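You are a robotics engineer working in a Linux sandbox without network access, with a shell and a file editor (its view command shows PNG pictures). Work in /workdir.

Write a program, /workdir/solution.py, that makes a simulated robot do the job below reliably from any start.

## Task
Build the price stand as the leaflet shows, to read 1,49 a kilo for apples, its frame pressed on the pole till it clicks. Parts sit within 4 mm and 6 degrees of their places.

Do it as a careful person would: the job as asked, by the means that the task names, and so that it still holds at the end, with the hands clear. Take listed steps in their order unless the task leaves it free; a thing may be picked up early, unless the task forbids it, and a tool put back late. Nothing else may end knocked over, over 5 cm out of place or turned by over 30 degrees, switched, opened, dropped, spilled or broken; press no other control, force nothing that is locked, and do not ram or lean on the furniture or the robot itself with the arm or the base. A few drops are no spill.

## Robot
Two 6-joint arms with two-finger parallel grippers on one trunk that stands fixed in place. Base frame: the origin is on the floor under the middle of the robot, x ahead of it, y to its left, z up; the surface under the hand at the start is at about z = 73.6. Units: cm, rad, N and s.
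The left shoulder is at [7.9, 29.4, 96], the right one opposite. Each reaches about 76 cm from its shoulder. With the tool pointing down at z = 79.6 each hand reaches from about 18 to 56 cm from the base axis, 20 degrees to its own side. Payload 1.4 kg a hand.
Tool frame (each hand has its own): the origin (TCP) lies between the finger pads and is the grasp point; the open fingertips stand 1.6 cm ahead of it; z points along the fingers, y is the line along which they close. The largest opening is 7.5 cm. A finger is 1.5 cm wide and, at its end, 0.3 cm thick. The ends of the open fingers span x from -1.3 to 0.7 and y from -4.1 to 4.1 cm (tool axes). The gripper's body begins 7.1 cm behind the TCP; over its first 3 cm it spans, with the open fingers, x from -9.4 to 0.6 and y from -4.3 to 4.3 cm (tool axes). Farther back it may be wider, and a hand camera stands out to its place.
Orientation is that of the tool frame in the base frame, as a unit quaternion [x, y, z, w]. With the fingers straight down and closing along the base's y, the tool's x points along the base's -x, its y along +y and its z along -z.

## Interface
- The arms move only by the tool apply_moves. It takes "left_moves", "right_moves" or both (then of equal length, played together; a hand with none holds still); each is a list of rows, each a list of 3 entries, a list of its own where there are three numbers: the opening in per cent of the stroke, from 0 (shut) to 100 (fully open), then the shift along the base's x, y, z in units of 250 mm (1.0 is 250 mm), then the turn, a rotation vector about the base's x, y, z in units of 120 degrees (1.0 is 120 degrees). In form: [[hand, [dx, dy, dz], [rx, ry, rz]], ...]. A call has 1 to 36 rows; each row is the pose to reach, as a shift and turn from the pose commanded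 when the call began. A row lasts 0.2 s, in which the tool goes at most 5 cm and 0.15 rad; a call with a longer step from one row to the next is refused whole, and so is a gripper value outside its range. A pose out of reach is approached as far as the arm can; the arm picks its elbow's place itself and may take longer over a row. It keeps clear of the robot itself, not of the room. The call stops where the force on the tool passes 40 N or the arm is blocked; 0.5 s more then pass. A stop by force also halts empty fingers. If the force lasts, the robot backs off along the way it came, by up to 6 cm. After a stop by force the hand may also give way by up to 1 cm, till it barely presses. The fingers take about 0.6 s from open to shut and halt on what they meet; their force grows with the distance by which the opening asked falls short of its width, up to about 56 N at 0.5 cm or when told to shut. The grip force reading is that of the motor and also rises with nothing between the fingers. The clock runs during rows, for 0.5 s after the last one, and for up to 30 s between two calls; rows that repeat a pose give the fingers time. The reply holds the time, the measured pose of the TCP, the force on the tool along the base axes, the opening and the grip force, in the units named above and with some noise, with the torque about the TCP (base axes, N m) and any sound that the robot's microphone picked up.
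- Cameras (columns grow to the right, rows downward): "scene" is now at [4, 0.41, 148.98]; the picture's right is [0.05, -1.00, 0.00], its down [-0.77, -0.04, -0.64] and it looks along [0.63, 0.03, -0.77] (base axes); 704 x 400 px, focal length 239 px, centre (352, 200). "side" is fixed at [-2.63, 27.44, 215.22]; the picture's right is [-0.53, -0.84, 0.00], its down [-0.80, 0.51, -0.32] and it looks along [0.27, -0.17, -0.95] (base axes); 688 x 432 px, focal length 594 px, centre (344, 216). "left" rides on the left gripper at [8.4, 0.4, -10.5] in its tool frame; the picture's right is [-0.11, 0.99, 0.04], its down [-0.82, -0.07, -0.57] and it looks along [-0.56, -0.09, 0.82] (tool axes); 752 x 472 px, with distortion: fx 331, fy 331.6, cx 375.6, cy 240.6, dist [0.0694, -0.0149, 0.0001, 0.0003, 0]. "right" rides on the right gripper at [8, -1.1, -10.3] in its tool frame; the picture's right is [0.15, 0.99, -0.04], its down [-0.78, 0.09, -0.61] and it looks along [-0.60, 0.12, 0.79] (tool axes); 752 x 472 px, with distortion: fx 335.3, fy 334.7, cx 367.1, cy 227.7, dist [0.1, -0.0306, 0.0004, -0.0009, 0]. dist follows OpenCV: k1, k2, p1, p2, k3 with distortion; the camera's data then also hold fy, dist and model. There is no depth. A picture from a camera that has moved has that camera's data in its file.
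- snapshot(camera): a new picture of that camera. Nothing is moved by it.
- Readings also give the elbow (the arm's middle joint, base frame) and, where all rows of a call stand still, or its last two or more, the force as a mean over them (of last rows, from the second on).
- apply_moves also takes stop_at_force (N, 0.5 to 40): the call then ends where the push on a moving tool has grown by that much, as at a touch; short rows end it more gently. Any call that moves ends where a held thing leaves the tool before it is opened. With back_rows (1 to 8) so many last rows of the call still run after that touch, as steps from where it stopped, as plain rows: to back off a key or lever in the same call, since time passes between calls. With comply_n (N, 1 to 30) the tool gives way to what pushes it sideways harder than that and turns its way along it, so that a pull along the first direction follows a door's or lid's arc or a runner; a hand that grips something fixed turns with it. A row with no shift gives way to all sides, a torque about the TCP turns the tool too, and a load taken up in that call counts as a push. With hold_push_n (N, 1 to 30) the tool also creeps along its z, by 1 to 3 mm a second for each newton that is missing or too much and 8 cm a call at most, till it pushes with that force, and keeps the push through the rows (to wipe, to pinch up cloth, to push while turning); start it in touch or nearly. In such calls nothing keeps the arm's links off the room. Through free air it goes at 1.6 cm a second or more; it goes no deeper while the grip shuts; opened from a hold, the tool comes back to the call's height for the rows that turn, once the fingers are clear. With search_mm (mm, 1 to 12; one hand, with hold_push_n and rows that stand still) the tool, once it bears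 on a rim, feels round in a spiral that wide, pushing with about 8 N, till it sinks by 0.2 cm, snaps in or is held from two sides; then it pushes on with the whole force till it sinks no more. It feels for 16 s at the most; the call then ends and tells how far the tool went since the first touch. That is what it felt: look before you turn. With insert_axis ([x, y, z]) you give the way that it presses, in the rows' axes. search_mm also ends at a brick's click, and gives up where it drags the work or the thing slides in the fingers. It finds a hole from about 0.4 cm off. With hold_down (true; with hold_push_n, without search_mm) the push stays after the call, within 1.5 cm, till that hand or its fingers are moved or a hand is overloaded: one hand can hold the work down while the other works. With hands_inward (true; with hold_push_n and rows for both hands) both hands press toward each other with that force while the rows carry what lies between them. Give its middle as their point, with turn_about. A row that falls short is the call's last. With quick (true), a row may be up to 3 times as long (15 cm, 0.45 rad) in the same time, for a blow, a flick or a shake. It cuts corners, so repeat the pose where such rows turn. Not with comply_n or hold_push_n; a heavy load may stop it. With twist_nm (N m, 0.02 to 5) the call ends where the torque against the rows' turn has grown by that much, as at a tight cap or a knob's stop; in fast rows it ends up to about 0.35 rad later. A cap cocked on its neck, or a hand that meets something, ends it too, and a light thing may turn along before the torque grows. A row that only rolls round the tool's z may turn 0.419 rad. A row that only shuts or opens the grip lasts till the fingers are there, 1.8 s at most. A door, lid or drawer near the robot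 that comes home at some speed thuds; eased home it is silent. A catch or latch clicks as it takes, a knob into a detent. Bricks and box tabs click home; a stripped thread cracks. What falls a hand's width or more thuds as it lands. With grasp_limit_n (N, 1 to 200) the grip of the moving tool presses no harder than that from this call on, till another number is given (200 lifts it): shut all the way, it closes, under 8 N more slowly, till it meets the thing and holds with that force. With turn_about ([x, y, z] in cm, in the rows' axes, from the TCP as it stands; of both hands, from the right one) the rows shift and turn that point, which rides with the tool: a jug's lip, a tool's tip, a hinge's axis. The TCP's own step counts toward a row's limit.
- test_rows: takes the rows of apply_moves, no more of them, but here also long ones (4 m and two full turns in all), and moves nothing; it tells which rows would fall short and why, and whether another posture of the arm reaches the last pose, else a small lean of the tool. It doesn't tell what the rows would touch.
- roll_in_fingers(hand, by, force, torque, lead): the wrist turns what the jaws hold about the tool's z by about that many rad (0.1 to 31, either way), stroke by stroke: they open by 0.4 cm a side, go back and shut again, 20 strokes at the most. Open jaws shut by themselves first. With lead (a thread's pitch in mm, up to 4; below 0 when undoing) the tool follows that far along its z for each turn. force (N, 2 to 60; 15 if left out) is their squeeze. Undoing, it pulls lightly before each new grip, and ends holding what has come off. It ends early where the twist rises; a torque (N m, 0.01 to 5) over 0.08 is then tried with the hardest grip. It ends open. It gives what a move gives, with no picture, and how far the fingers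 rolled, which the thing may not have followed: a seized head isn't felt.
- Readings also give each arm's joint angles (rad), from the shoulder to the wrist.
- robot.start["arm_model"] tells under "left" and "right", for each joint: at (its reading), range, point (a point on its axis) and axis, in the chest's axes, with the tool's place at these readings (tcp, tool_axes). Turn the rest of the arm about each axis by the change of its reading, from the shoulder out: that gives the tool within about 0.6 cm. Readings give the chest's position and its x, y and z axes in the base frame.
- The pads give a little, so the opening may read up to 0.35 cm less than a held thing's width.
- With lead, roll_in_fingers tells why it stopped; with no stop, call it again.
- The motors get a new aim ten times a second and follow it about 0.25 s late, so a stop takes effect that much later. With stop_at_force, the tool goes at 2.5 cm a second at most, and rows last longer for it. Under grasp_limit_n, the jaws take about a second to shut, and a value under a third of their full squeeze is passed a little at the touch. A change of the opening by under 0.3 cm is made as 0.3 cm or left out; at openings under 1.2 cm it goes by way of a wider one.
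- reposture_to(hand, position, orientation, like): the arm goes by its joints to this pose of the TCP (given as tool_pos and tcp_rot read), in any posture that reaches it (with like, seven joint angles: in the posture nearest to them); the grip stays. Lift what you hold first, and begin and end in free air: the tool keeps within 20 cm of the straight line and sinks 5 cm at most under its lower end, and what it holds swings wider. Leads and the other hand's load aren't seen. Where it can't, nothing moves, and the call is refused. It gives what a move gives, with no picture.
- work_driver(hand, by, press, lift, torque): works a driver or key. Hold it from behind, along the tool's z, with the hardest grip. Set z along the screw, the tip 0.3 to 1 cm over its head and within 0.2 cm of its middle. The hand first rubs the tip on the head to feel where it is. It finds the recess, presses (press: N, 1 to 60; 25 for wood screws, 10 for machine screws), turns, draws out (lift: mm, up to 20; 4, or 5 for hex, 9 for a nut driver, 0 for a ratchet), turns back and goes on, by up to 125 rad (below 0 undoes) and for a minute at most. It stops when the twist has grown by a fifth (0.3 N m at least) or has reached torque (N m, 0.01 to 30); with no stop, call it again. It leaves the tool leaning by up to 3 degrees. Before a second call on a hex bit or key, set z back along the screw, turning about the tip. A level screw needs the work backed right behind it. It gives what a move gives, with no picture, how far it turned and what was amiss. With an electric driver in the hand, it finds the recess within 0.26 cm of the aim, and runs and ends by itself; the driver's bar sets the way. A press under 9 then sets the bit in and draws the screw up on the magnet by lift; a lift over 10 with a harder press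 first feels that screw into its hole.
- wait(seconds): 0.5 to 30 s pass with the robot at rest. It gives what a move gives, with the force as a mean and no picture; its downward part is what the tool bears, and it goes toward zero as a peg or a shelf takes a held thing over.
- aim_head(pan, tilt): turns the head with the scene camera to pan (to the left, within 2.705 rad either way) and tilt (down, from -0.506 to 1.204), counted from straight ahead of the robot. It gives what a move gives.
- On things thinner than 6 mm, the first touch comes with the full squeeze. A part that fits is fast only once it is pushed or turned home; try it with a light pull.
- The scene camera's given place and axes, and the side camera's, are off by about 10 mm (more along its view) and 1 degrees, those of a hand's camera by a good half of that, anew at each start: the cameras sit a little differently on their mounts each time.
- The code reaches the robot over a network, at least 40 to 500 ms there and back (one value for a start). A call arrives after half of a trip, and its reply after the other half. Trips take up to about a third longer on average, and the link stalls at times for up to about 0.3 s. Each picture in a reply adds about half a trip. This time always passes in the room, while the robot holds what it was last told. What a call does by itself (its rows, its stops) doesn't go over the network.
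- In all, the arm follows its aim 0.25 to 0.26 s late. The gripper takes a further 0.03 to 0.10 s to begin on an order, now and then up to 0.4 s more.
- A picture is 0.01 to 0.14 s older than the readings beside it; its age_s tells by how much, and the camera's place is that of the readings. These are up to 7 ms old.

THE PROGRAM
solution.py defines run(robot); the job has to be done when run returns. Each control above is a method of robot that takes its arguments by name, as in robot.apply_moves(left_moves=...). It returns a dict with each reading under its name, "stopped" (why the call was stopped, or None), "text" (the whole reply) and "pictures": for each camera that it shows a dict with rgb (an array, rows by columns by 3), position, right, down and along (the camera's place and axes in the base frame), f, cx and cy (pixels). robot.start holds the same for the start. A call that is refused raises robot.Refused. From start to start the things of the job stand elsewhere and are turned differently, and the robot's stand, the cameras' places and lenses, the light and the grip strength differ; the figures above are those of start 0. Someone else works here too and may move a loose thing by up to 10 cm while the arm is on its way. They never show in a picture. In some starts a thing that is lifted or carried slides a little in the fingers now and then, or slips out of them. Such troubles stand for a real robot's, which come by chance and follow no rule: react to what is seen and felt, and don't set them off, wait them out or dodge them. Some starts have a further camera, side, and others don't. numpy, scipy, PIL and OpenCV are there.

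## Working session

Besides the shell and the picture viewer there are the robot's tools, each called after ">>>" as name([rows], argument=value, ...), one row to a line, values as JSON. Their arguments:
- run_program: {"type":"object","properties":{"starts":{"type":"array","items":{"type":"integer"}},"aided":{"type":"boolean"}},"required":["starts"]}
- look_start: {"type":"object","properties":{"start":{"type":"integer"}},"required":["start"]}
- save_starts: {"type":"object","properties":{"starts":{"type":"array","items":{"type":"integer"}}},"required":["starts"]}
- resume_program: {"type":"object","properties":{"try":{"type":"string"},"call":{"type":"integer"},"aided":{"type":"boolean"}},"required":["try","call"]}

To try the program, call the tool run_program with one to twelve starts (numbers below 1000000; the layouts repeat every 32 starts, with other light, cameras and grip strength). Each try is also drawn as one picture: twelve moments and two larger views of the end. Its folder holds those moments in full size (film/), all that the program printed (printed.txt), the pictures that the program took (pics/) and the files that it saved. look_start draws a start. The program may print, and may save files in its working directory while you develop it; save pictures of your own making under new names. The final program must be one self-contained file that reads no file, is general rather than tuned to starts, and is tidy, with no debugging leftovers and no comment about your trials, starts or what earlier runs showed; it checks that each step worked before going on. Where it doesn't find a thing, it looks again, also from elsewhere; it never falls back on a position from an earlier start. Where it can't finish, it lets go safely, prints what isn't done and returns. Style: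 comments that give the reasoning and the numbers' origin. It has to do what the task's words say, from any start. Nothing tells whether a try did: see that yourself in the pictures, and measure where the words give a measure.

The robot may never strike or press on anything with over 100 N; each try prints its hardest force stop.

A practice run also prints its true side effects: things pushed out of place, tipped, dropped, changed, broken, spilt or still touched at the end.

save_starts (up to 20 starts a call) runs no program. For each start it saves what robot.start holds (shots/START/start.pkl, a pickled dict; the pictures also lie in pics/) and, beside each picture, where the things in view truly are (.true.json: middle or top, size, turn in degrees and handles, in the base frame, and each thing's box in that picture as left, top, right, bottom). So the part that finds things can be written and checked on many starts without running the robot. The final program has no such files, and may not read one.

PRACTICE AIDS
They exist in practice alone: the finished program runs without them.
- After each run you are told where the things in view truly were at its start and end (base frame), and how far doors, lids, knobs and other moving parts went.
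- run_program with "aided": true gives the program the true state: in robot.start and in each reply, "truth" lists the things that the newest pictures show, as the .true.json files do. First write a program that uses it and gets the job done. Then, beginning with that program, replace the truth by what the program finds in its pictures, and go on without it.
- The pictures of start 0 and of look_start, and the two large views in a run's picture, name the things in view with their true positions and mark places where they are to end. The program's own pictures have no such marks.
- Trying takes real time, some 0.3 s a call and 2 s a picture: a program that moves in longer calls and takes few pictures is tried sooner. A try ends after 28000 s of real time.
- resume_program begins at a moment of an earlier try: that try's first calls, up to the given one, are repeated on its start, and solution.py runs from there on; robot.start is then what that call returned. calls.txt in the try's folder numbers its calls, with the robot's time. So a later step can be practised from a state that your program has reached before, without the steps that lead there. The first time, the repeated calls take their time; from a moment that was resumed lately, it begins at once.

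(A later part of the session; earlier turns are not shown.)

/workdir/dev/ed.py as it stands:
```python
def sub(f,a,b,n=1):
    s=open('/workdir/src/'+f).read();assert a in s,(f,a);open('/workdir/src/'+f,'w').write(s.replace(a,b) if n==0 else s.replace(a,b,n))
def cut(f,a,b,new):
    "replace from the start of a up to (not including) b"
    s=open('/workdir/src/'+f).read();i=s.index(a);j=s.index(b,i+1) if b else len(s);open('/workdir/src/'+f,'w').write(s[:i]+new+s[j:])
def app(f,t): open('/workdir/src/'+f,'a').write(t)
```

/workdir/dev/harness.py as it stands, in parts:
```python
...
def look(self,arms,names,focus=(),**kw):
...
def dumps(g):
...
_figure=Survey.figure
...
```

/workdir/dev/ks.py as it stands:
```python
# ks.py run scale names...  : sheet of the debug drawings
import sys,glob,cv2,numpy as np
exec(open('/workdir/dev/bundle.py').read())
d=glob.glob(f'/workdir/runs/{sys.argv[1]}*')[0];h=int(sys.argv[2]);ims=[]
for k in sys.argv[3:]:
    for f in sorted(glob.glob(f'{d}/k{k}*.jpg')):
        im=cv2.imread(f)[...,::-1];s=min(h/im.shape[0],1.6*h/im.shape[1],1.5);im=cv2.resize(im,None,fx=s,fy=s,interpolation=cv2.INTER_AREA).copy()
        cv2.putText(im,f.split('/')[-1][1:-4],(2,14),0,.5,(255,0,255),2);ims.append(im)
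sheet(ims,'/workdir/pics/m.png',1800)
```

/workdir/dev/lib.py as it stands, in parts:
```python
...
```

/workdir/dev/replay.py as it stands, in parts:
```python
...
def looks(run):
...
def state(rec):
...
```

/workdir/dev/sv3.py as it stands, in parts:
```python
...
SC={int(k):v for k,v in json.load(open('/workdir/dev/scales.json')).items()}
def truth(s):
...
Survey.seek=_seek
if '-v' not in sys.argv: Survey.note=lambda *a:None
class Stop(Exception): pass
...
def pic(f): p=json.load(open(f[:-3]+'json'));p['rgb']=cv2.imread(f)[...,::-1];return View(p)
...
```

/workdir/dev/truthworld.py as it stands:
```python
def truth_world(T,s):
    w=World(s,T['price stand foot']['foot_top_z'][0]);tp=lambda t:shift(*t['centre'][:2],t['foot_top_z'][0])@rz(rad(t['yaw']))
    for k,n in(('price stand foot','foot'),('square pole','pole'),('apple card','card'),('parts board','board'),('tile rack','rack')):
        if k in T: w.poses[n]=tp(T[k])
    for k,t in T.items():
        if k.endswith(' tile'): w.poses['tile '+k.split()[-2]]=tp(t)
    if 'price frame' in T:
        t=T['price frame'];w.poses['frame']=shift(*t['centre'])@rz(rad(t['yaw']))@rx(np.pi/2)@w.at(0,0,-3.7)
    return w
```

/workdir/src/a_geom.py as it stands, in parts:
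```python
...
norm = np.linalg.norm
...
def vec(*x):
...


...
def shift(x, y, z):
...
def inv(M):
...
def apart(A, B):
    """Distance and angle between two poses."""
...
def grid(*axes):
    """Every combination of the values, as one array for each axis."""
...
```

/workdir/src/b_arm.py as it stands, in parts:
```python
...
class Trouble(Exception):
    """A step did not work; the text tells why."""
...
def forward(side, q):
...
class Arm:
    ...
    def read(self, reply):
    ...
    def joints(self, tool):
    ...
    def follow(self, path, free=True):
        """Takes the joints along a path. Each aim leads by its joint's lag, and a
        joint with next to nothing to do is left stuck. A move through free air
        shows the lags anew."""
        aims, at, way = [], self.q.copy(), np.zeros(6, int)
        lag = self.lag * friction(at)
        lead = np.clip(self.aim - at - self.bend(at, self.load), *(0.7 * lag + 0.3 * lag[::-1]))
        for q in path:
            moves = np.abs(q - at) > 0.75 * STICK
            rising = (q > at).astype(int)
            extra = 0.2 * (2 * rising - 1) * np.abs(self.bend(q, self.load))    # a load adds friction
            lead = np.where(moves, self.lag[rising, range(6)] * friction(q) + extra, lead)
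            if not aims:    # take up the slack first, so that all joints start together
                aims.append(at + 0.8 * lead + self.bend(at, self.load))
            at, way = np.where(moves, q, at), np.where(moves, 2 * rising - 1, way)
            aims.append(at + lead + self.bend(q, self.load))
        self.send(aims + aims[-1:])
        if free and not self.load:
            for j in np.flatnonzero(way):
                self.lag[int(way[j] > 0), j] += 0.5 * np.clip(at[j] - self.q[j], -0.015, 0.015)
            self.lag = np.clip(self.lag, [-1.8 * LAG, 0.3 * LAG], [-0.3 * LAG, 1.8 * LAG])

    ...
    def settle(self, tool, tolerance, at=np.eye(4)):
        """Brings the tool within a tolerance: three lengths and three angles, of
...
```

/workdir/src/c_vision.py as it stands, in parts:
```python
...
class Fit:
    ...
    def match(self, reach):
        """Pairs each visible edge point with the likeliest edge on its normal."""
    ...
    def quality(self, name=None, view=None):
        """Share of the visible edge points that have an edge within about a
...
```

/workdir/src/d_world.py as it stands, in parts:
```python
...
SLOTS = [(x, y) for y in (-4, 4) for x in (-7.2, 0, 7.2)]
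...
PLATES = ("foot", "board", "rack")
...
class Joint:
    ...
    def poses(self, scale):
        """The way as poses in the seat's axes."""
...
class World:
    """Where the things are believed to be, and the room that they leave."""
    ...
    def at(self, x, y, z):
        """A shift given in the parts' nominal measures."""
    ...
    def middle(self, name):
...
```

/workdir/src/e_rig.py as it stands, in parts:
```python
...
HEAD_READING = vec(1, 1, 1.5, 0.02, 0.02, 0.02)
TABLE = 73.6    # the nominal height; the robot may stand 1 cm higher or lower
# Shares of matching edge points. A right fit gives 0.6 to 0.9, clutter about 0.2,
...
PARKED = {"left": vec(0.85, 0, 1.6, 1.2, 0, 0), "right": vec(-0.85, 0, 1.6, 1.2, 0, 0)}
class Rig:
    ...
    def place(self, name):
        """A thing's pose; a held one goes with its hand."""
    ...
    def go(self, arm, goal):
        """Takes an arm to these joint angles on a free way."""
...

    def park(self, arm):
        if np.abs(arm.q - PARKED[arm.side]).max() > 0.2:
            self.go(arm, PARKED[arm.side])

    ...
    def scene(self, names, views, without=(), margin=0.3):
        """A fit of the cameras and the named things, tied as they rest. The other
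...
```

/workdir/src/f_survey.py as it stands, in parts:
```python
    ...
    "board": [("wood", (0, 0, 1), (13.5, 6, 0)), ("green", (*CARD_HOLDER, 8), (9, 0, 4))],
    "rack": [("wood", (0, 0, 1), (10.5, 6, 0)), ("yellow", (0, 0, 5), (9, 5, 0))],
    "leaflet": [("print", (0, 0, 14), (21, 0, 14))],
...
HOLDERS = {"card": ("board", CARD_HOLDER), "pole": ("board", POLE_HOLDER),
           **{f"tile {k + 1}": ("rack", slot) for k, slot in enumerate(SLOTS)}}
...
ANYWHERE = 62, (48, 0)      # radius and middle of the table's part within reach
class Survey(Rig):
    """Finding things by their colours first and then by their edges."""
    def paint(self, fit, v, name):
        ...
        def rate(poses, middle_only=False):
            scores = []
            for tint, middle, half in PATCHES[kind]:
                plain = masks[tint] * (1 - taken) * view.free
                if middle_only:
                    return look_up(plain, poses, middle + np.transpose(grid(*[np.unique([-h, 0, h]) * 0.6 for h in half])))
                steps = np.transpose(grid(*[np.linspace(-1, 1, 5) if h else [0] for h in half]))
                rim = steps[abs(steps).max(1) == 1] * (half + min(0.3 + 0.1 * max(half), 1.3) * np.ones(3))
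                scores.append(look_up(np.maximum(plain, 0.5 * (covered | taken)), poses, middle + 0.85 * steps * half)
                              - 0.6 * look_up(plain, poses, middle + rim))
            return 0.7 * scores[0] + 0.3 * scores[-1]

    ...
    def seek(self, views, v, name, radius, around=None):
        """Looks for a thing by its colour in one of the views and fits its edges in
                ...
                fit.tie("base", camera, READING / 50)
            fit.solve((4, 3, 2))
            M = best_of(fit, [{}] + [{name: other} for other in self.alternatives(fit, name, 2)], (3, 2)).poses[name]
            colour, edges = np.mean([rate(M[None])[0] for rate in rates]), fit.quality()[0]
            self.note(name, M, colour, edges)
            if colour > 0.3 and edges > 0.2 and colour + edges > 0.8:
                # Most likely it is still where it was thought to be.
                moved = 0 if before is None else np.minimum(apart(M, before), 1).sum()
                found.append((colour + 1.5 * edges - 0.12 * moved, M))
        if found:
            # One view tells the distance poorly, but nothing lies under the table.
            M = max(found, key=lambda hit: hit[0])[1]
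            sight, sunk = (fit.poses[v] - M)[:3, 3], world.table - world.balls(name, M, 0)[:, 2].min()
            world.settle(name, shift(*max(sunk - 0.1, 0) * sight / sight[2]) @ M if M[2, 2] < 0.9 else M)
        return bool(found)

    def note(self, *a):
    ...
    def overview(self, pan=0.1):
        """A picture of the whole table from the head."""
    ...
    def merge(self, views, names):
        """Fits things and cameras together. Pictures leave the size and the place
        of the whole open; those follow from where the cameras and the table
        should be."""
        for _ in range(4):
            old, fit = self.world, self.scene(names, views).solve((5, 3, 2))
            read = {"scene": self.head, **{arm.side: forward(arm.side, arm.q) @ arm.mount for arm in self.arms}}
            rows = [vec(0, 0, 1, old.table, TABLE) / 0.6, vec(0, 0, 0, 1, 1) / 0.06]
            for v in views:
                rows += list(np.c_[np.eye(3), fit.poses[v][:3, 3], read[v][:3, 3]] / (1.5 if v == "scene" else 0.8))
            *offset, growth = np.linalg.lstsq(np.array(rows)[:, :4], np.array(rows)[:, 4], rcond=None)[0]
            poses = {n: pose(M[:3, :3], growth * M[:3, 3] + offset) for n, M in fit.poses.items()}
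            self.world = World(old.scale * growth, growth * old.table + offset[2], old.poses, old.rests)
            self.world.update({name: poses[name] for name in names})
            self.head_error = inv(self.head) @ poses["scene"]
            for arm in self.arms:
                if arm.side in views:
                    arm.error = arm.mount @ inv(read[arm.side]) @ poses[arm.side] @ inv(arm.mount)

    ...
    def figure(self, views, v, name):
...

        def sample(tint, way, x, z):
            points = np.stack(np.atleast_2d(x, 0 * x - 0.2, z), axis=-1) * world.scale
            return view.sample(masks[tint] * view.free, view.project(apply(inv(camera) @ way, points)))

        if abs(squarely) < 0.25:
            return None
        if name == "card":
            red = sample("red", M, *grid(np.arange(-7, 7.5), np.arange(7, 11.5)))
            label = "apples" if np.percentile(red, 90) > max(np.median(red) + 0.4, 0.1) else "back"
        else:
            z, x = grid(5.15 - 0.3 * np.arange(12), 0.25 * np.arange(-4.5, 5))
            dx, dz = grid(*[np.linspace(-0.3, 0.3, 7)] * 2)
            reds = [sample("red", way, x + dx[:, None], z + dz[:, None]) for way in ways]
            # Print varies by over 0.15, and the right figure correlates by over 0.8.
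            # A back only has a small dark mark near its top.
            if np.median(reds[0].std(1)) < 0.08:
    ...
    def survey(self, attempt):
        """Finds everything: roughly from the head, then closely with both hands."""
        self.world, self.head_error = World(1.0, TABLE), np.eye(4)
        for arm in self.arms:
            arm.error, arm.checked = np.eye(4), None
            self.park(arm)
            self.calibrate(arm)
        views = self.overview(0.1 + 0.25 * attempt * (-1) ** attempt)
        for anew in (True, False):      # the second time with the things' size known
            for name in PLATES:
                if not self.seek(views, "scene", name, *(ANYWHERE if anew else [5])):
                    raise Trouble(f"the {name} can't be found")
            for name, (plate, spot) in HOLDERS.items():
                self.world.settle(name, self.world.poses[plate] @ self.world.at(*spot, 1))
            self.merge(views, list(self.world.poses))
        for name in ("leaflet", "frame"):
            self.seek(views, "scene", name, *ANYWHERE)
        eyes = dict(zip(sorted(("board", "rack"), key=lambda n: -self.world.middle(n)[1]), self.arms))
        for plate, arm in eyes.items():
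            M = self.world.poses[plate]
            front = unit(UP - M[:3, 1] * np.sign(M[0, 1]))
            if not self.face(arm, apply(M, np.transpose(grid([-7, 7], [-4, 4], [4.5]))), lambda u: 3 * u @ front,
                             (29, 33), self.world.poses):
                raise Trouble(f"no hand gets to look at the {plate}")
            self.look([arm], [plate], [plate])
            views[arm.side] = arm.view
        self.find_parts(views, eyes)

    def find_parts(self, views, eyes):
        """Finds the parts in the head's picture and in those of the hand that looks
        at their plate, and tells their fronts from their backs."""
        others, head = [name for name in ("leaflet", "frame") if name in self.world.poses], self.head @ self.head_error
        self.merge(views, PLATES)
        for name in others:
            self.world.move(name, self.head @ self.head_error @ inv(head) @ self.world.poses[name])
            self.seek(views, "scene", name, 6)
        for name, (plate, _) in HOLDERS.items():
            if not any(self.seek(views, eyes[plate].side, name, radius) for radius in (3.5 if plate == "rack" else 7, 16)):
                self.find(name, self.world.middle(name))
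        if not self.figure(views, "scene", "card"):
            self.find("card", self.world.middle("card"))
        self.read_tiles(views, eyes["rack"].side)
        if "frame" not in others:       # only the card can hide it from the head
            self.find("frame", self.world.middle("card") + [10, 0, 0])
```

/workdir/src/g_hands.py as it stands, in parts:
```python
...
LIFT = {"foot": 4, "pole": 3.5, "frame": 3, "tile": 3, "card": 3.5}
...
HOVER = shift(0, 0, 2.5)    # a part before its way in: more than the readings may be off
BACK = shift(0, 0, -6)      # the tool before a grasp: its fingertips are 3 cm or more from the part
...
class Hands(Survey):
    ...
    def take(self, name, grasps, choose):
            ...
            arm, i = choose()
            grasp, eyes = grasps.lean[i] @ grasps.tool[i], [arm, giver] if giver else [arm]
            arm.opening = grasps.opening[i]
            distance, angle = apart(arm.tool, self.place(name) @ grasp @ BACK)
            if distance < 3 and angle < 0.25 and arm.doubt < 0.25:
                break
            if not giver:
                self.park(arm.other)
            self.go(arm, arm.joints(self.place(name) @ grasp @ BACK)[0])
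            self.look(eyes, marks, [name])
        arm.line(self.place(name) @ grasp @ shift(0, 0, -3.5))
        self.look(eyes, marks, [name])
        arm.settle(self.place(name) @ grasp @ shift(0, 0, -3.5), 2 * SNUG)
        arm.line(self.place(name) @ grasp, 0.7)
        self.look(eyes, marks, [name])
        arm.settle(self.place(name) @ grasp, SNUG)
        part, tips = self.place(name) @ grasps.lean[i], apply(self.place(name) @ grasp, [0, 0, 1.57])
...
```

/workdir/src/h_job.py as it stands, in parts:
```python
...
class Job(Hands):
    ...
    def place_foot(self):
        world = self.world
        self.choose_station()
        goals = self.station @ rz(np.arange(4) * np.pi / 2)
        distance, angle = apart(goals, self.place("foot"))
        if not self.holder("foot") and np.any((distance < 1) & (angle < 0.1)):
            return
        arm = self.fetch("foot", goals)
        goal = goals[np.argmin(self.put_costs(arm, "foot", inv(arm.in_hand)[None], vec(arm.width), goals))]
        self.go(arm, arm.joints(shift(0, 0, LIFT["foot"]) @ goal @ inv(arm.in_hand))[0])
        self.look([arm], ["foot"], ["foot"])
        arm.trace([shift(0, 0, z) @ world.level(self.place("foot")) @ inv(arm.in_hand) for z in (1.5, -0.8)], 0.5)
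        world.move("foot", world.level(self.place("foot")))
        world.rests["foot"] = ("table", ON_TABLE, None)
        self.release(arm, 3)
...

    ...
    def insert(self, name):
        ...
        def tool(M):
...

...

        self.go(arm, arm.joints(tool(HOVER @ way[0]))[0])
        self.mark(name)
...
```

View /workdir/pics/m.png

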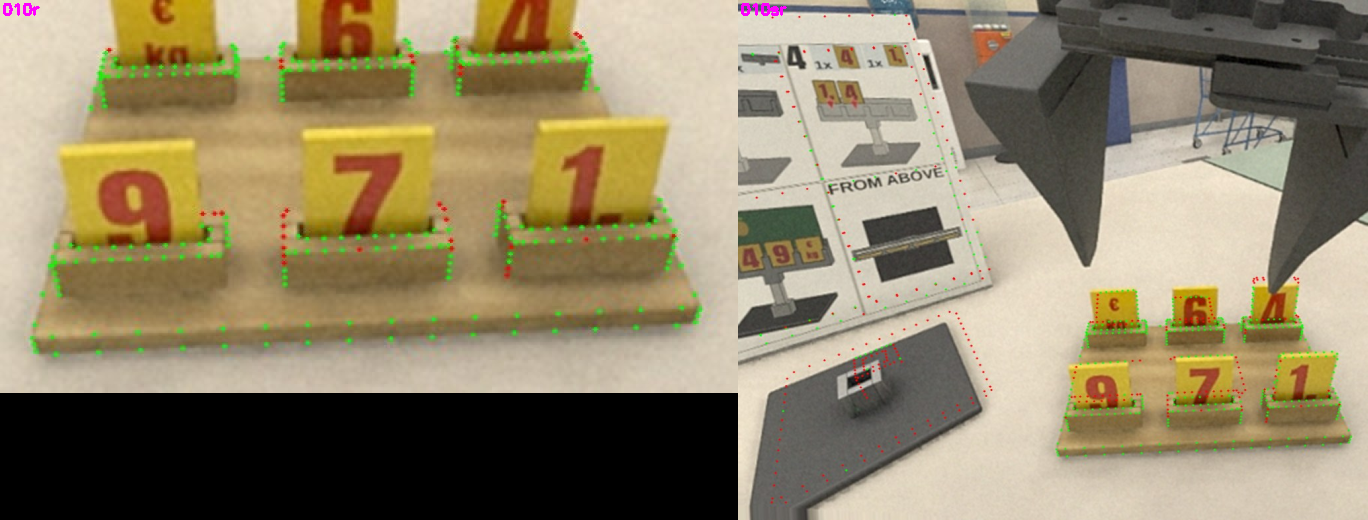

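```bash
cd /workdir && python3 dev/ks.py 040_start179 900 010ss; python3 dev/sv3.py 179; python3 - <<'E'
exec(open('/workdir/dev/lib.py').read())
for k,t in truth(19).items(): print(k,t.get('centre'),t.get('turn_deg',t.get('turn')))
E
cat dev/bundle.py
```

```text
179 scale 0.953/0.924 close ['apples', None, None, 'one', None, 'nine', 'four'] foot[ 1.1 -0.4  0. ] tile 1[ 2.5 -1.4 -2.7] tile 2[ 2.2 -2.5 -2.7] tile 3[-0.4 -0.6  0.1] tile 4[ 2.2 -1.1 -1.6] tile 5[ 2.7 -2.1 -3.1] tile 6[ 0.3 -1.1  0.1]
price stand foot [57.9, -0.6, 75.7] None
square pole [57.8, 22.5, 79.1] None
figure one tile [40.2, -26.2, 77.8] None
figure four tile [46.6, -29.9, 77.8] None
figure nine tile [46.8, -14.6, 77.8] None
kilo tile [53.3, -18.4, 77.8] None
apple card [53.4, 32.9, 80.9] None
price frame [38.9, 12.9, 75.2] None
figure seven tile [43.5, -20.4, 77.8] None
tile rack [46.6, -22.2, 75.5] None
figure six tile [49.9, -24.1, 77.8] None
parts board [53.6, 28.8, 75.8] None
# generic refinement of model parameters over several Fits (poses marginalised)
def schur(fits,points_of,x,sig,x0):
    """points_of(fit,v,name,m,x) -> carrier-frame points for the matches m"""
    n=len(x);Hs=np.diag(1/sig**2);gs=(x-x0)/sig**2
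    for f in fits:
        names=[k for k in f.poses if k not in f.fixed];N=6*len(names)
        def stack():
            R=[];Js=[]
            for r,js in f.terms(.5):
                J=np.zeros((len(r),N))
                for k,j in js:
                    if k in f.slot: J[:,f.slot[k]]+=j
                R.append(r);Js.append(J)
            return np.concatenate(R),np.vstack(Js)
        r,J=stack();D=[np.zeros((6*len(f.ties),n))]
        for (v,name),m in f.found.items():
            view=f.views[v];seen=inv(f.poses[v])@f.poses[f.bodies[name][1]]
            w=np.sqrt(m['weight']*m['strength'])/(1+(m['miss']/.75)**2)
            p0=view.project(apply(seen,points_of(f,v,name,m,x)));d=np.zeros((len(w),n))
            for i in range(n):
                y=x.copy();y[i]+=1e-3
                d[:,i]=w*np.sum((view.project(apply(seen,points_of(f,v,name,m,y)))-p0)*m['normals'],1)/1e-3
            D.append(d)
        D=np.vstack(D);K=np.linalg.inv(J.T@J+1e-6*np.eye(N))
        Hs+=D.T@D-D.T@J@K@J.T@D;gs+=D.T@r-D.T@J@K@J.T@r
    return x-np.linalg.solve(Hs,gs),np.sqrt(np.diag(np.linalg.inv(Hs)))
def draw(f,v,sc=2,box=None,gain=1.3):
    im=(255*np.clip(f.views[v].rgb/255.*gain,0,1)**.8).astype('uint8');im=cv2.resize(im,None,fx=sc,fy=sc,interpolation=cv2.INTER_CUBIC);allp=[]
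    for name,b in f.bodies.items():
        if b[3] is not None and v not in b[3]: continue
        _,_,px,nn,w,idx=f.visible(v,name);m=f.found.get((v,name));allp.append(px)
        ok={} if m is None else dict(zip(m['index'],m['strength']*np.exp(-m['miss']**2)))
        for p,i in zip(px,idx):
            q=(p+.5)*sc-.5;o=ok.get(i,0)
            cv2.circle(im,(int(q[0]*16),int(q[1]*16)),int(16*min(1.2,.5*sc)),(0,255,0) if o>.3 else (255,0,0),-1,cv2.LINE_AA,4)
    if box is True and allp and len(np.vstack(allp)):
        p=np.vstack(allp);box=np.r_[np.maximum(p.min(0)-12,0),p.max(0)+12].astype(int)
    if box is not None and box is not True: im=im[int(box[1]*sc):int(box[3]*sc),int(box[0]*sc):int(box[2]*sc)]
    return im if v=='scene' else im[::-1,::-1]
def sheet(ims,fn='pics/m.png',width=1600):
    rows=[[]]
    for im in ims:
        if sum(i.shape[1] for i in rows[-1])+im.shape[1]>width and rows[-1]: rows.append([])
        rows[-1].append(im)
    out=np.zeros((sum(max(i.shape[0] for i in r) for r in rows),max(sum(i.shape[1] for i in r) for r in rows),3),np.uint8);y=0
    for r in rows:
        x=0
        for i in r: out[y:y+i.shape[0],x:x+i.shape[1]]=i;x+=i.shape[1]
        y+=max(i.shape[0] for i in r)
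    cv2.imwrite(fn,out[...,::-1])
```

View /workdir/pics/m.png

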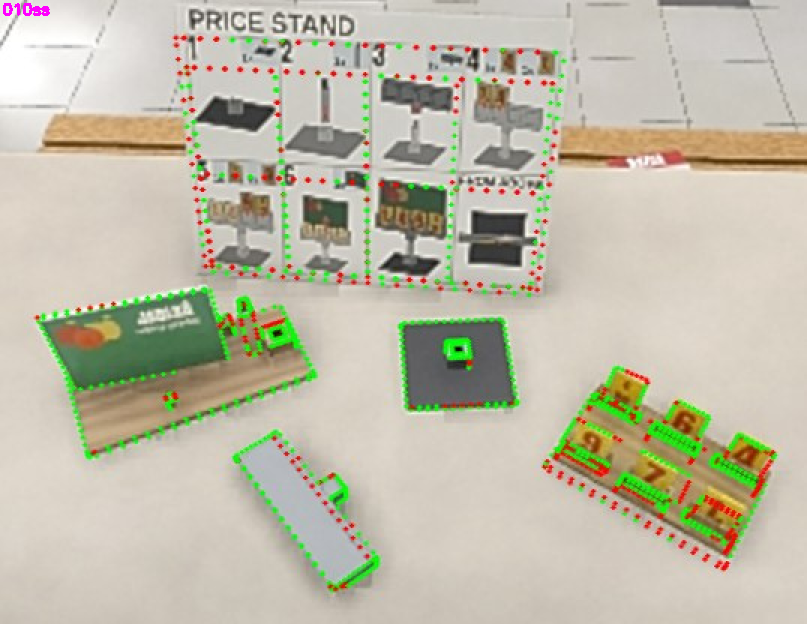

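```bash
cd /workdir && cat > /tmp/e.py <<'E'
exec(open('/workdir/dev/ed.py').read())
cut('f_survey.py','        views = self.overview(0.1 + 0.25','        eyes = dict(zip','''        views = self.overview(0.1 + 0.25 * attempt * (-1) ** attempt)
        self.find_plates(views)
        for name in ("leaflet", "frame"):
            self.seek(views, "scene", name, *ANYWHERE)
''')
sub('f_survey.py','    def find_parts(self','''    def find_plates(self, views):
        """Finds the foot, the board and the rack in the head's picture, the second
        time with the things' size known."""
        for anew in (True, False):
            for name in PLATES:
                if not self.seek(views, "scene", name, *(ANYWHERE if anew else [5])):
                    raise Trouble(f"the {name} can't be found")
            for name, (plate, spot) in HOLDERS.items():
                self.world.settle(name, self.world.poses[plate] @ self.world.at(*spot, 1))
            self.merge(views, list(self.world.poses))

    def find_parts(self''')
E
python3 /tmp/e.py; cat > dev/sv5.py <<'E'
# offline test of find_plates on the recorded head pictures
exec(open('dev/sv3.py').read().split("if __name__")[0])
def planar(w,T):
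    key={'foot':'price stand foot','board':'parts board','rack':'tile rack'}
    A=np.array([complex(*w.poses[n][:2,3]) for n in key]);B=np.array([complex(*T[k]['centre'][:2]) for k in key.values()])
    a,b=A-A.mean(),B-B.mean();c=np.vdot(a,b)/np.vdot(a,a);return abs(a*c-b),1/abs(c)
def head(r):
    L=looks('*start'+r);k=sorted(L)[0];g=state(L[k])[0];P=L[k][-1]
    g.world,g.head_error=World(1.0,TABLE),np.eye(4)
    for a in g.arms: a.q=PARKED[a.side]
    return g,{'scene':pic(P[max(c for c in P if c<k)])}
if __name__=='__main__':
  for r in [a for a in sys.argv[1:] if a[0]!='-']:
    g,views=head(r);t=time.time()
    try: g.find_plates(views)
    except Trouble as e: print(r,e);continue
    f=g.scene(list(g.world.poses),views);f.match(2);e,s=planar(g.world,truth(int(r)%32))
    print(r,'%.0fs scale %.3f spread %.3f'%(time.time()-t,g.world.scale/SC[int(r)%32],s),e,[round(float(f.quality(n)[0]),2) for n in PLATES],flush=True)
E
A="128 129 130 131 132 133 134 135 136 137 138 139 141"; B="142 171 172 175 176 177 178 179 180 181 182 183 184"; echo "A=\"$A\"; B=\"$B\"" > dev/AB
export OMP_NUM_THREADS=1; (python3 dev/sv5.py $A > /tmp/A.txt & python3 dev/sv5.py $B > /tmp/B.txt; wait); cat /tmp/A.txt /tmp/B.txt
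```

```text
128 5s scale 1.009 spread 1.006 [0.06 0.03 0.03] [0.84, 0.68, 0.64]
129 5s scale 1.020 spread 1.020 [0.05 0.03 0.02] [0.88, 0.61, 0.67]
130 5s scale 1.002 spread 0.999 [0.07 0.03 0.04] [0.86, 0.64, 0.63]
131 5s scale 1.023 spread 1.021 [0.07 0.03 0.03] [0.88, 0.69, 0.72]
132 5s scale 0.977 spread 0.977 [0.15 0.07 0.09] [0.77, 0.51, 0.58]
133 5s scale 1.031 spread 1.006 [0.58 0.35 0.46] [0.89, 0.67, 0.49]
134 5s scale 1.007 spread 1.007 [0.05 0.03 0.02] [0.8, 0.63, 0.57]
135 5s scale 0.992 spread 0.992 [0.09 0.04 0.06] [0.84, 0.7, 0.58]
136 5s scale 1.019 spread 1.014 [0.05 0.02 0.03] [0.92, 0.71, 0.59]
137 5s scale 1.009 spread 1.011 [0.06 0.03 0.03] [0.89, 0.56, 0.59]
138 5s scale 1.034 spread 1.034 [0.14 0.07 0.07] [0.8, 0.71, 0.56]
139 5s scale 1.009 spread 1.010 [0.05 0.03 0.03] [0.92, 0.73, 0.65]
141 5s scale 1.018 spread 1.016 [0.09 0.04 0.06] [0.91, 0.67, 0.64]
142 5s scale 1.011 spread 1.008 [0.04 0.02 0.02] [0.93, 0.57, 0.63]
171 4s scale 1.015 spread 1.017 [0.12 0.06 0.06] [0.87, 0.62, 0.6]
172 5s scale 0.996 spread 0.993 [0.06 0.03 0.03] [0.89, 0.68, 0.59]
175 5s scale 1.048 spread 1.025 [0.47 0.28 0.24] [0.81, 0.68, 0.52]
176 5s scale 1.020 spread 1.020 [0.1  0.05 0.05] [0.83, 0.73, 0.57]
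177 5s scale 0.987 spread 0.985 [0.1  0.04 0.06] [0.81, 0.62, 0.49]
178 5s scale 1.016 spread 1.015 [0.05 0.03 0.03] [0.88, 0.72, 0.55]
179 5s scale 1.043 spread 1.025 [0.65 0.31 0.38] [0.87, 0.74, 0.55]
180 5s scale 1.028 spread 1.028 [0.07 0.03 0.04] [0.93, 0.74, 0.67]
181 5s scale 1.032 spread 1.010 [0.58 0.32 0.4 ] [0.91, 0.62, 0.43]
182 5s scale 1.025 spread 1.022 [0.1  0.05 0.06] [0.82, 0.66, 0.49]
183 5s scale 1.004 spread 1.000 [0.06 0.02 0.05] [0.93, 0.6, 0.54]
184 5s scale 0.992 spread 0.987 [0.05 0.02 0.03] [0.84, 0.74, 0.63]
```

```bash
cd /workdir && cat > /tmp/e.py <<'E'
exec(open('/workdir/dev/ed.py').read())
sub('f_survey.py','''("yellow", (0, 0, 5), (9, 5, 0))],''','''*[("yellow", (*slot, 4.9), (2, 0, 1.9)) for slot in SLOTS]],''')
sub('f_survey.py','''np.linspace(-1, 1, 5) if h else [0]''','''np.linspace(-1, 1, 5 if h > 2 or not scores else 3) if h else [0]''')
sub('f_survey.py','''return 0.7 * scores[0] + 0.3 * scores[-1]''','''return 0.6 * scores[0] + 0.4 * np.mean(scores[1:] or scores, axis=0)''')
E
python3 /tmp/e.py; . dev/AB; export OMP_NUM_THREADS=1; (python3 dev/sv5.py $A > /tmp/A.txt & python3 dev/sv5.py $B > /tmp/B.txt; wait); cat /tmp/A.txt /tmp/B.txt
```

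```text
128 5s scale 1.009 spread 1.006 [0.06 0.03 0.03] [0.84, 0.68, 0.64]
129 5s scale 1.020 spread 1.020 [0.05 0.03 0.02] [0.88, 0.61, 0.67]
130 5s scale 1.002 spread 0.999 [0.07 0.03 0.04] [0.86, 0.64, 0.63]
131 5s scale 1.023 spread 1.021 [0.07 0.03 0.03] [0.88, 0.69, 0.72]
132 5s scale 0.977 spread 0.977 [0.15 0.07 0.08] [0.77, 0.52, 0.58]
133 5s scale 1.019 spread 1.013 [0.02 0.01 0.01] [0.91, 0.67, 0.51]
134 5s scale 1.006 spread 1.007 [0.04 0.03 0.02] [0.8, 0.63, 0.57]
135 5s scale 0.993 spread 0.993 [0.1  0.04 0.06] [0.84, 0.7, 0.59]
136 4s scale 1.033 spread 1.011 [0.56 0.24 0.32] [0.91, 0.7, 0.49]
137 4s scale 1.009 spread 1.011 [0.06 0.03 0.03] [0.89, 0.56, 0.59]
138 5s scale 1.034 spread 1.035 [0.14 0.08 0.07] [0.8, 0.71, 0.55]
139 5s scale 1.009 spread 1.010 [0.05 0.03 0.03] [0.92, 0.73, 0.65]
141 5s scale 1.018 spread 1.017 [0.1  0.04 0.06] [0.91, 0.67, 0.64]
142 5s scale 1.011 spread 1.008 [0.04 0.02 0.02] [0.93, 0.57, 0.63]
171 5s scale 1.015 spread 1.017 [0.12 0.06 0.06] [0.87, 0.62, 0.6]
172 5s scale 0.996 spread 0.993 [0.06 0.03 0.03] [0.89, 0.68, 0.59]
175 4s scale 1.026 spread 1.023 [0.02 0.01 0.01] [0.84, 0.69, 0.55]
176 5s scale 1.024 spread 1.005 [0.57 0.28 0.29] [0.83, 0.73, 0.51]
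177 4s scale 0.987 spread 0.985 [0.1  0.04 0.06] [0.81, 0.62, 0.5]
178 4s scale 1.017 spread 1.015 [0.06 0.03 0.03] [0.88, 0.71, 0.53]
179 4s scale 1.040 spread 1.023 [0.65 0.31 0.38] [0.88, 0.73, 0.54]
180 5s scale 1.029 spread 1.028 [0.07 0.03 0.04] [0.93, 0.74, 0.67]
181 5s scale 1.032 spread 1.010 [0.58 0.32 0.4 ] [0.91, 0.62, 0.43]
182 5s scale 0.977 spread 0.986 [0.09 0.04 0.05] [0.58, 0.59, 0.26]
183 5s scale 1.004 spread 1.000 [0.06 0.02 0.05] [0.93, 0.6, 0.54]
184 5s scale 0.992 spread 0.987 [0.05 0.02 0.03] [0.85, 0.74, 0.63]
```

```bash
cd /workdir && export OMP_NUM_THREADS=1; python3 dev/sv5.py 179 181 182 -v | grep -v "cand \(foot\|board\)"
```

```text
    cand rack [ 47.26 -21.26  73.54] yaw -120 up 1.00 col 0.63 edge 0.50
    cand rack [ 47.33 -21.25  73.54] yaw -120 up 1.00 col 0.62 edge 0.50
    cand rack [ 47.33 -21.27  73.54] yaw -120 up 1.00 col 0.62 edge 0.51
    cand rack [ 50.32 -27.59  73.6 ] yaw -30 up 1.00 col 0.47 edge 0.19
    cand rack [ 54.9  -19.79  73.61] yaw -23 up 1.00 col 0.40 edge 0.21
    cand rack [ 47.44 -21.37  73.52] yaw -120 up 1.00 col 0.62 edge 0.50
    cand rack [ 49.25 -21.67  73.58] yaw -120 up 1.00 col 0.86 edge 0.52
    cand rack [ 48.37 -21.18  73.6 ] yaw -120 up 1.00 col 0.75 edge 0.57
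    cand rack [ 49.2  -21.65  73.59] yaw -120 up 1.00 col 0.86 edge 0.52
    cand rack [ 49.24 -21.67  73.56] yaw -119 up 1.00 col 0.86 edge 0.52
    cand rack [ 48.42 -21.19  73.59] yaw -120 up 1.00 col 0.75 edge 0.57
    cand rack [ 48.49 -21.24  73.57] yaw -120 up 1.00 col 0.77 edge 0.58
    cand rack [ 48.42 -21.19  73.61] yaw -120 up 1.00 col 0.74 edge 0.57
179 5s scale 1.040 spread 1.023 [0.65 0.31 0.38] [0.88, 0.73, 0.54]
    cand rack [ 51.36 -31.48  73.61] yaw -136 up 1.00 col 0.70 edge 0.41
    cand rack [ 51.47 -31.6   73.59] yaw -137 up 1.00 col 0.73 edge 0.40
    cand rack [ 51.47 -31.47  73.61] yaw -136 up 1.00 col 0.74 edge 0.41
    cand rack [ 51.87 -31.17  73.6 ] yaw -130 up 1.00 col 0.67 edge 0.32
    cand rack [ 52.38 -37.43  73.61] yaw -36 up 1.00 col 0.47 edge 0.21
    cand rack [ 59.72 -31.25  73.6 ] yaw -46 up 1.00 col 0.46 edge 0.26
    cand rack [ 52.14 -31.65  73.62] yaw -137 up 1.00 col 0.82 edge 0.46
    cand rack [ 52.08 -31.61  73.63] yaw -137 up 1.00 col 0.82 edge 0.46
    cand rack [ 51.25 -30.92  73.61] yaw -135 up 1.00 col 0.76 edge 0.45
    cand rack [ 52.24 -31.72  73.6 ] yaw -137 up 1.00 col 0.81 edge 0.45
    cand rack [ 52.2 -31.7  73.6] yaw -137 up 1.00 col 0.81 edge 0.46
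    cand rack [ 52.13 -31.64  73.61] yaw -136 up 1.00 col 0.82 edge 0.46
    cand rack [ 51.13 -30.67  73.62] yaw -137 up 1.00 col 0.69 edge 0.50
181 5s scale 1.032 spread 1.010 [0.58 0.32 0.4 ] [0.91, 0.62, 0.43]
    cand rack [ 45.76 -16.47  73.58] yaw -116 up 1.00 col 0.59 edge 0.38
    cand rack [ 45.43 -16.84  73.61] yaw -127 up 1.00 col 0.57 edge 0.35
    cand rack [ 45.28 -18.94  73.62] yaw -118 up 1.00 col 0.57 edge 0.36
    cand rack [ 46.9  -18.17  73.6 ] yaw -130 up 1.00 col 0.51 edge 0.35
    cand rack [ 51.64 -14.38  73.59] yaw -25 up 1.00 col 0.46 edge 0.25
    cand rack [ 90.85 -33.41  73.58] yaw -85 up 1.00 col 0.48 edge 0.37
    cand rack [ 46.02 -19.26  73.59] yaw -114 up 1.00 col 0.65 edge 0.42
    cand rack [ 46.07 -19.27  73.57] yaw -114 up 1.00 col 0.65 edge 0.42
    cand rack [ 45.23 -21.07  73.59] yaw -114 up 1.00 col 0.65 edge 0.36
    cand rack [ 46.13 -19.3   73.56] yaw -114 up 1.00 col 0.66 edge 0.41
    cand rack [ 45.37 -21.02  73.56] yaw -115 up 1.00 col 0.68 edge 0.37
    cand rack [ 46.07 -19.3   73.59] yaw -114 up 1.00 col 0.65 edge 0.42
    cand rack [ 46.1  -19.29  73.58] yaw -114 up 1.00 col 0.65 edge 0.42
182 5s scale 0.977 spread 0.986 [0.09 0.04 0.05] [0.58, 0.59, 0.26]
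```

```bash
cd /workdir && cat > /tmp/e.py <<'E'
exec(open('/workdir/dev/ed.py').read())
cut('f_survey.py','    def find_plates(self','    def find_parts(self','''    def find_plates(self, views):
        """Finds the foot, the board and the rack in the head's picture. The foot's
        plain outline gives the things' size first. The parts are put into their
        holders, as a first guess."""
        for name in PLATES:
            if not self.seek(views, "scene", name, *ANYWHERE):
                raise Trouble(f"the {name} can't be found")
            if name == "foot":
                self.merge(views, [name])
            for part, (plate, spot) in HOLDERS.items():
                if plate == name:
                    self.world.settle(part, self.world.poses[plate] @ self.world.at(*spot, 1))
            self.seek(views, "scene", name, 5)
        self.merge(views, list(self.world.poses))

''')
sub('f_survey.py','''found.append((colour + 1.5 * edges - 0.12 * moved, M))''','''found.append((colour + (0.7 if v == "scene" else 1.5) * edges - 0.12 * moved * (name not in PLATES), M))''')
E
python3 /tmp/e.py; . dev/AB; export OMP_NUM_THREADS=1; (python3 dev/sv5.py $A > /tmp/A.txt & python3 dev/sv5.py $B > /tmp/B.txt; wait); cat /tmp/A.txt /tmp/B.txt
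```

```text
128 4s scale 1.009 spread 1.006 [0.06 0.03 0.03] [0.84, 0.68, 0.64]
129 4s scale 1.020 spread 1.020 [0.05 0.03 0.02] [0.88, 0.61, 0.67]
130 4s scale 1.004 spread 1.001 [0.06 0.03 0.04] [0.86, 0.64, 0.63]
131 5s scale 1.024 spread 1.022 [0.07 0.03 0.03] [0.88, 0.69, 0.72]
132 4s scale 0.975 spread 0.979 [0.13 0.06 0.07] [0.77, 0.51, 0.58]
133 4s scale 1.018 spread 1.011 [0.02 0.01 0.02] [0.91, 0.67, 0.52]
134 4s scale 1.006 spread 1.007 [0.04 0.03 0.02] [0.8, 0.64, 0.57]
135 4s scale 0.993 spread 0.993 [0.1  0.04 0.06] [0.84, 0.7, 0.59]
136 4s scale 1.019 spread 1.014 [0.05 0.02 0.03] [0.92, 0.71, 0.59]
137 4s scale 1.009 spread 1.011 [0.06 0.03 0.03] [0.89, 0.56, 0.59]
138 4s scale 1.035 spread 1.035 [0.14 0.08 0.08] [0.8, 0.71, 0.55]
139 4s scale 1.009 spread 1.010 [0.05 0.03 0.03] [0.92, 0.73, 0.65]
141 4s scale 1.018 spread 1.017 [0.09 0.04 0.06] [0.91, 0.67, 0.64]
142 4s scale 1.011 spread 1.008 [0.04 0.02 0.02] [0.93, 0.57, 0.63]
171 4s scale 1.015 spread 1.017 [0.11 0.06 0.06] [0.87, 0.62, 0.6]
172 4s scale 0.996 spread 0.993 [0.06 0.03 0.03] [0.89, 0.68, 0.59]
175 4s scale 1.026 spread 1.022 [0.03 0.02 0.01] [0.84, 0.69, 0.55]
176 4s scale 1.020 spread 1.019 [0.1  0.05 0.05] [0.83, 0.73, 0.57]
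177 5s scale 0.985 spread 0.984 [0.11 0.05 0.06] [0.81, 0.62, 0.51]
178 4s scale 1.016 spread 1.015 [0.05 0.03 0.03] [0.88, 0.71, 0.53]
179 4s scale 1.027 spread 1.021 [0.15 0.07 0.09] [0.89, 0.73, 0.57]
180 5s scale 1.029 spread 1.029 [0.07 0.03 0.04] [0.93, 0.74, 0.67]
181 4s scale 1.031 spread 1.032 [0.02 0.01 0.02] [0.91, 0.62, 0.51]
182 4s scale 1.025 spread 1.022 [0.1  0.05 0.06] [0.82, 0.66, 0.49]
183 4s scale 1.005 spread 1.001 [0.07 0.03 0.06] [0.93, 0.59, 0.53]
184 4s scale 0.991 spread 0.987 [0.05 0.02 0.03] [0.84, 0.74, 0.62]
```

```bash
cd /workdir && cat > /tmp/e.py <<'E'
exec(open('/workdir/dev/ed.py').read())
# --- guards
sub('b_arm.py','''        if free and not self.load:
''','''        if free and apart(forward(self.side, self.q), forward(self.side, at))[0] > 3:
            raise Trouble(f"the {self.side} arm didn't get where it was sent")
        if free and not self.load:
''')
sub('e_rig.py','''    def park(self, arm):''','''    def reach(self, arm, tool):
        """Takes a tool to a pose on a free way."""
        goal, slack = arm.joints(tool)
        if slack < -0.8:
            raise Trouble(f"the {arm.side} hand can't reach that far")
        self.go(arm, goal)

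    def park(self, arm):''')
sub('g_hands.py','self.go(arm, arm.joints(self.place(name) @ grasp @ BACK)[0])','self.reach(arm, self.place(name) @ grasp @ BACK)')
sub('h_job.py','self.go(arm, arm.joints(shift(0, 0, LIFT["foot"]) @ goal @ inv(arm.in_hand))[0])','self.reach(arm, shift(0, 0, LIFT["foot"]) @ goal @ inv(arm.in_hand))')
sub('h_job.py','self.go(arm, arm.joints(tool(HOVER @ way[0]))[0])','self.reach(arm, tool(HOVER @ way[0]))')
sub('e_rig.py','TABLE = 73.6 ','TABLE = 73.9 ')
sub('f_survey.py','''/ (1.5 if v == "scene" else 0.8))''','''/ (1.5 if v == "scene" else vec([0.8], [0.8], [0.4])))''')
cut('f_survey.py','''            red = sample("red", M, *grid(np.arange(-7''','''        else:
            z, x''','''            # The front is green between the apples and the words, the back white.
            green = sample("green", M, *grid(np.arange(-8, 8.5), np.arange(7, 12.1, 0.5))).mean()
            label = "apples" if green > 0.3 else "back" if green < 0.1 else None
            self.note("green", green)
''')
E
python3 /tmp/e.py; sed -i "s/^if '-v' not in sys.argv: Survey.note=lambda \*a:None/if '-v' not in sys.argv: Survey.note=lambda s,*a:print(round(float(a[1]),2),end=' ') if a[0]=='green' else None/" dev/sv3.py; . dev/AB; export OMP_NUM_THREADS=1; (python3 dev/sv3.py $A > /tmp/A.txt & python3 dev/sv3.py $B > /tmp/B.txt; wait); cat /tmp/A.txt /tmp/B.txt | tr -d "'" | cut -c1-200
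```

```text
0.59 128 scale 0.964/0.962 ok [apples, nine, seven, one, kilo, six, four]
0.57 129 scale 0.995/0.993 close [apples, one, seven, back, back, six, four]
0.55 130 scale 1.004/1.007 ok [apples, nine, seven, one, kilo, six, four] tile one[ 0.6  0.3 -0. ]
0.61 131 scale 1.001/0.990 close [apples, None, seven, one, kilo, six, four] card[0.6 0.2 0. ] tile 6[-0.5 -0.4  0.1]
0.53 132 scale 0.947/0.948 close [apples, nine, seven, one, kilo, six, None] card[-1.   0.2 -0. ] tile 1[ 0.8 -0.2 -0. ] tile 2[ 1.1 -0.1 -0. ] tile 3[ 1.2 -0.2 -0. ] tile 5[ 0.6 -0.1 -0.1] tile 6[ 0.
0.5 133 scale 1.002/0.997 ok [apples, nine, seven, one, kilo, six, four]
0.52 134 scale 1.051/1.059 close [apples, nine, seven, None, kilo, six, four]
0.46 135 scale 0.936/0.945 ok [apples, nine, seven, one, kilo, six, four]
0.5 136 scale 0.937/0.924 ok [apples, nine, seven, one, kilo, six, four]
0.52 137 scale 1.002/0.993 ok [apples, nine, seven, one, kilo, six, four]
0.51 138 scale 1.051/1.038 close [apples, None, seven, one, kilo, six, four] frame[-0.4  0.1  0.5]
0.61 139 scale 0.966/0.968 ok [apples, kilo, seven, one, nine, six, four]
0.52 141 scale 1.028/1.024 ok [apples, nine, seven, one, kilo, six, four]
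0.46 142 scale 1.026/1.026 close [apples, nine, seven, None, kilo, six, four]
0.52 171 scale 0.968/0.968 ok [apples, kilo, seven, one, nine, six, four]
0.48 172 scale 1.011/1.021 ok [apples, nine, seven, one, kilo, six, four] tile six[ 1.4 -6.9 -0. ]
0.31 175 scale 1.000/0.971 close [apples, nine, seven, back, back, None, four] card[0.8 0.4 0.2] tile 3[ 1.2 -2.6 -2.6] tile 5[ 0.3 -0.6  0.1] tile 6[ 0.1 -1.   0.1]
0.57 176 scale 1.103/1.083 ok [apples, nine, None, one, kilo, six, four] foot[ 0.7 -0.4  0.1] card[0.7 0.2 0. ] pole[ 0.6 -0.2  0.1] frame[ 1.  -0.1  0. ] tile one[-0.7 -0.2  0.1] tile four[-0.2 -0.7 
0.37 177 scale 1.007/1.007 ok [apples, nine, seven, one, kilo, six, four]
0.55 178 scale 1.046/1.038 ok [apples, nine, seven, one, kilo, six, four]
0.6 179 scale 0.947/0.924 close [apples, None, None, one, None, nine, four] foot[ 1.1 -0.3  0. ] tile 1[ 1.9 -1.  -2.5] tile 2[ 2.2 -2.4 -2.7] tile 4[ 2.1 -1.  -1.6] tile 5[ 2.7 -1.9 -3.1] tile 6[ 0.3
0.19 180 scale 1.067/1.061 card [None]
0.58 181 scale 1.046/1.016 close [apples, nine, None, one, None, None, four] foot[ 0.  -0.6 -0. ] card[0.8 0.3 0.1] tile 1[-0.6  0.1  0. ] tile 3[-0.8 -0.1  0. ] tile 4[ 3.3 -2.3 -3.7] tile 5[ 0.2 -0.
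0.48 182 scale 1.099/1.077 close [apples, nine, seven, one, None, six, four] card[0.3 0.6 0.1] tile 3[-0.2 -0.7  0.1] tile 6[-0.4 -0.6  0.1] frame[ 0.4  0.9 -0.1]
0.58 183 scale 0.973/0.971 ok [apples, nine, seven, one, kilo, six, four]
0.37 184 scale 0.992/0.994 ok [apples, nine, seven, one, kilo, six, four]
```

```bash
cd /workdir && cat > dev/sv6.py <<'E'
# offline replay of the whole survey
exec(open('dev/sv5.py').read().split("if __name__=='__main__':\n  for r in [a")[0])
def whole(r):
    g,views=head(r);L=looks('*start'+r);k=sorted(L)[:2];eyes={}
    for a in g.arms: a.error,a.checked=np.eye(4),None
    g.find_plates(views)
    for name in ("leaflet", "frame"): g.seek(views, "scene", name, *ANYWHERE)
    for c in k:
        h,arms,names,_=state(L[c]);arm=getattr(g,arms[0].side);arm.q=arms[0].q;g.robot=g.left.robot=g.right.robot=h.robot
        g.look([arm],names,names);views[arm.side]=arm.view;eyes[names[0]]=arm
    return g,views,eyes
if __name__=='__main__':
  for r in [a for a in sys.argv[1:] if a[0]!='-']:
    g,views,eyes=whole(r);labs=[]
    Survey.figure=lambda s,*a:(labs.append(_figure(s,*a)),labs[-1])[1]
    try: g.find_parts(views,eyes);end='ok'
    except (Stop,Trouble) as e: end=str(e)
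    T=truth(int(r)%32);w=g.world;out=[]
    key={'foot':'price stand foot','pole':'square pole','card':'apple card','frame':'price frame'}
    a,b=[[complex(*p[:2]) for p in P] for P in ([w.poses[n][:,3] for n in('board','rack')],[T[n]['centre'] for n in('parts board','tile rack')])]
    rot=(b[1]-b[0])/(a[1]-a[0])
    for n in w.poses:
        if n in key or 'tile' in n:
            m=w.middle(n);z=(complex(*m[:2])-a[0])*rot+b[0];m=vec(z.real,z.imag,m[2]-w.table+T['parts board']['foot_top_z'][0])
            e=min((m-t['centre'] for k,t in T.items() if (k==key[n] if n in key else k.endswith('tile'))),key=norm)
            if norm(e)>.5: out.append(f'{n}{e.round(1)}')
    print(r,'scale %.3f'%(w.scale/SC[int(r)%32]),end,*labs,*out,flush=True)
    pickle.dump((dumps(g),views),open(f'/tmp/sv{r}.pkl','wb'))
E
. dev/AB; export OMP_NUM_THREADS=1; (python3 dev/sv6.py $A > /tmp/A.txt 2>&1 & python3 dev/sv6.py $B > /tmp/B.txt 2>&1; wait); cat /tmp/A.txt /tmp/B.txt | tr -d "'" | cut -c1-200
```

```text
0.58 128 scale 1.002 ok apples nine seven one kilo six four
0.57 129 scale 1.002 close apples one seven back back six four
0.54 130 scale 0.997 ok apples nine seven one kilo six four
0.61 131 scale 1.011 close apples None seven one kilo six four frame[ 0.5  0.8 -0. ]
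0.53 132 scale 0.998 close apples nine seven one kilo six None
0.5 133 scale 1.005 ok apples nine seven one kilo six four
0.53 134 scale 0.992 close apples nine seven None kilo six four
0.45 135 scale 0.991 ok apples nine seven one kilo six four
0.5 136 scale 1.015 ok apples nine seven one kilo six four
0.52 137 scale 1.008 ok apples nine seven one kilo six four
0.52 138 scale 1.012 close apples None seven one kilo six four
0.61 139 scale 0.998 ok apples kilo seven one nine six four
0.52 141 scale 1.004 ok apples nine seven one kilo six four
0.47 142 scale 1.000 close apples nine seven None kilo six four
0.52 171 scale 1.000 ok apples kilo seven one nine six four frame[1.8 0.1 0.2]
0.49 172 scale 0.990 ok apples nine seven one kilo six four tile six[ 1.5 -7.2 -0. ]
0.32 175 scale 1.020 close apples nine seven back back six four
0.56 176 scale 1.008 ok apples nine seven one kilo six four
0.37 177 scale 0.999 ok apples nine seven one kilo six four
0.55 178 scale 1.007 ok apples nine seven one kilo six four
0.6 179 scale 1.022 ok apples nine seven one kilo six four
0.17 180 scale 1.006 card None
0.58 181 scale 1.021 ok apples nine seven one kilo six four
0.48 182 scale 1.021 close apples nine seven one None six four
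0.58 183 scale 1.001 ok apples nine seven one kilo six four
0.37 184 scale 0.997 ok apples nine seven one kilo six four
```

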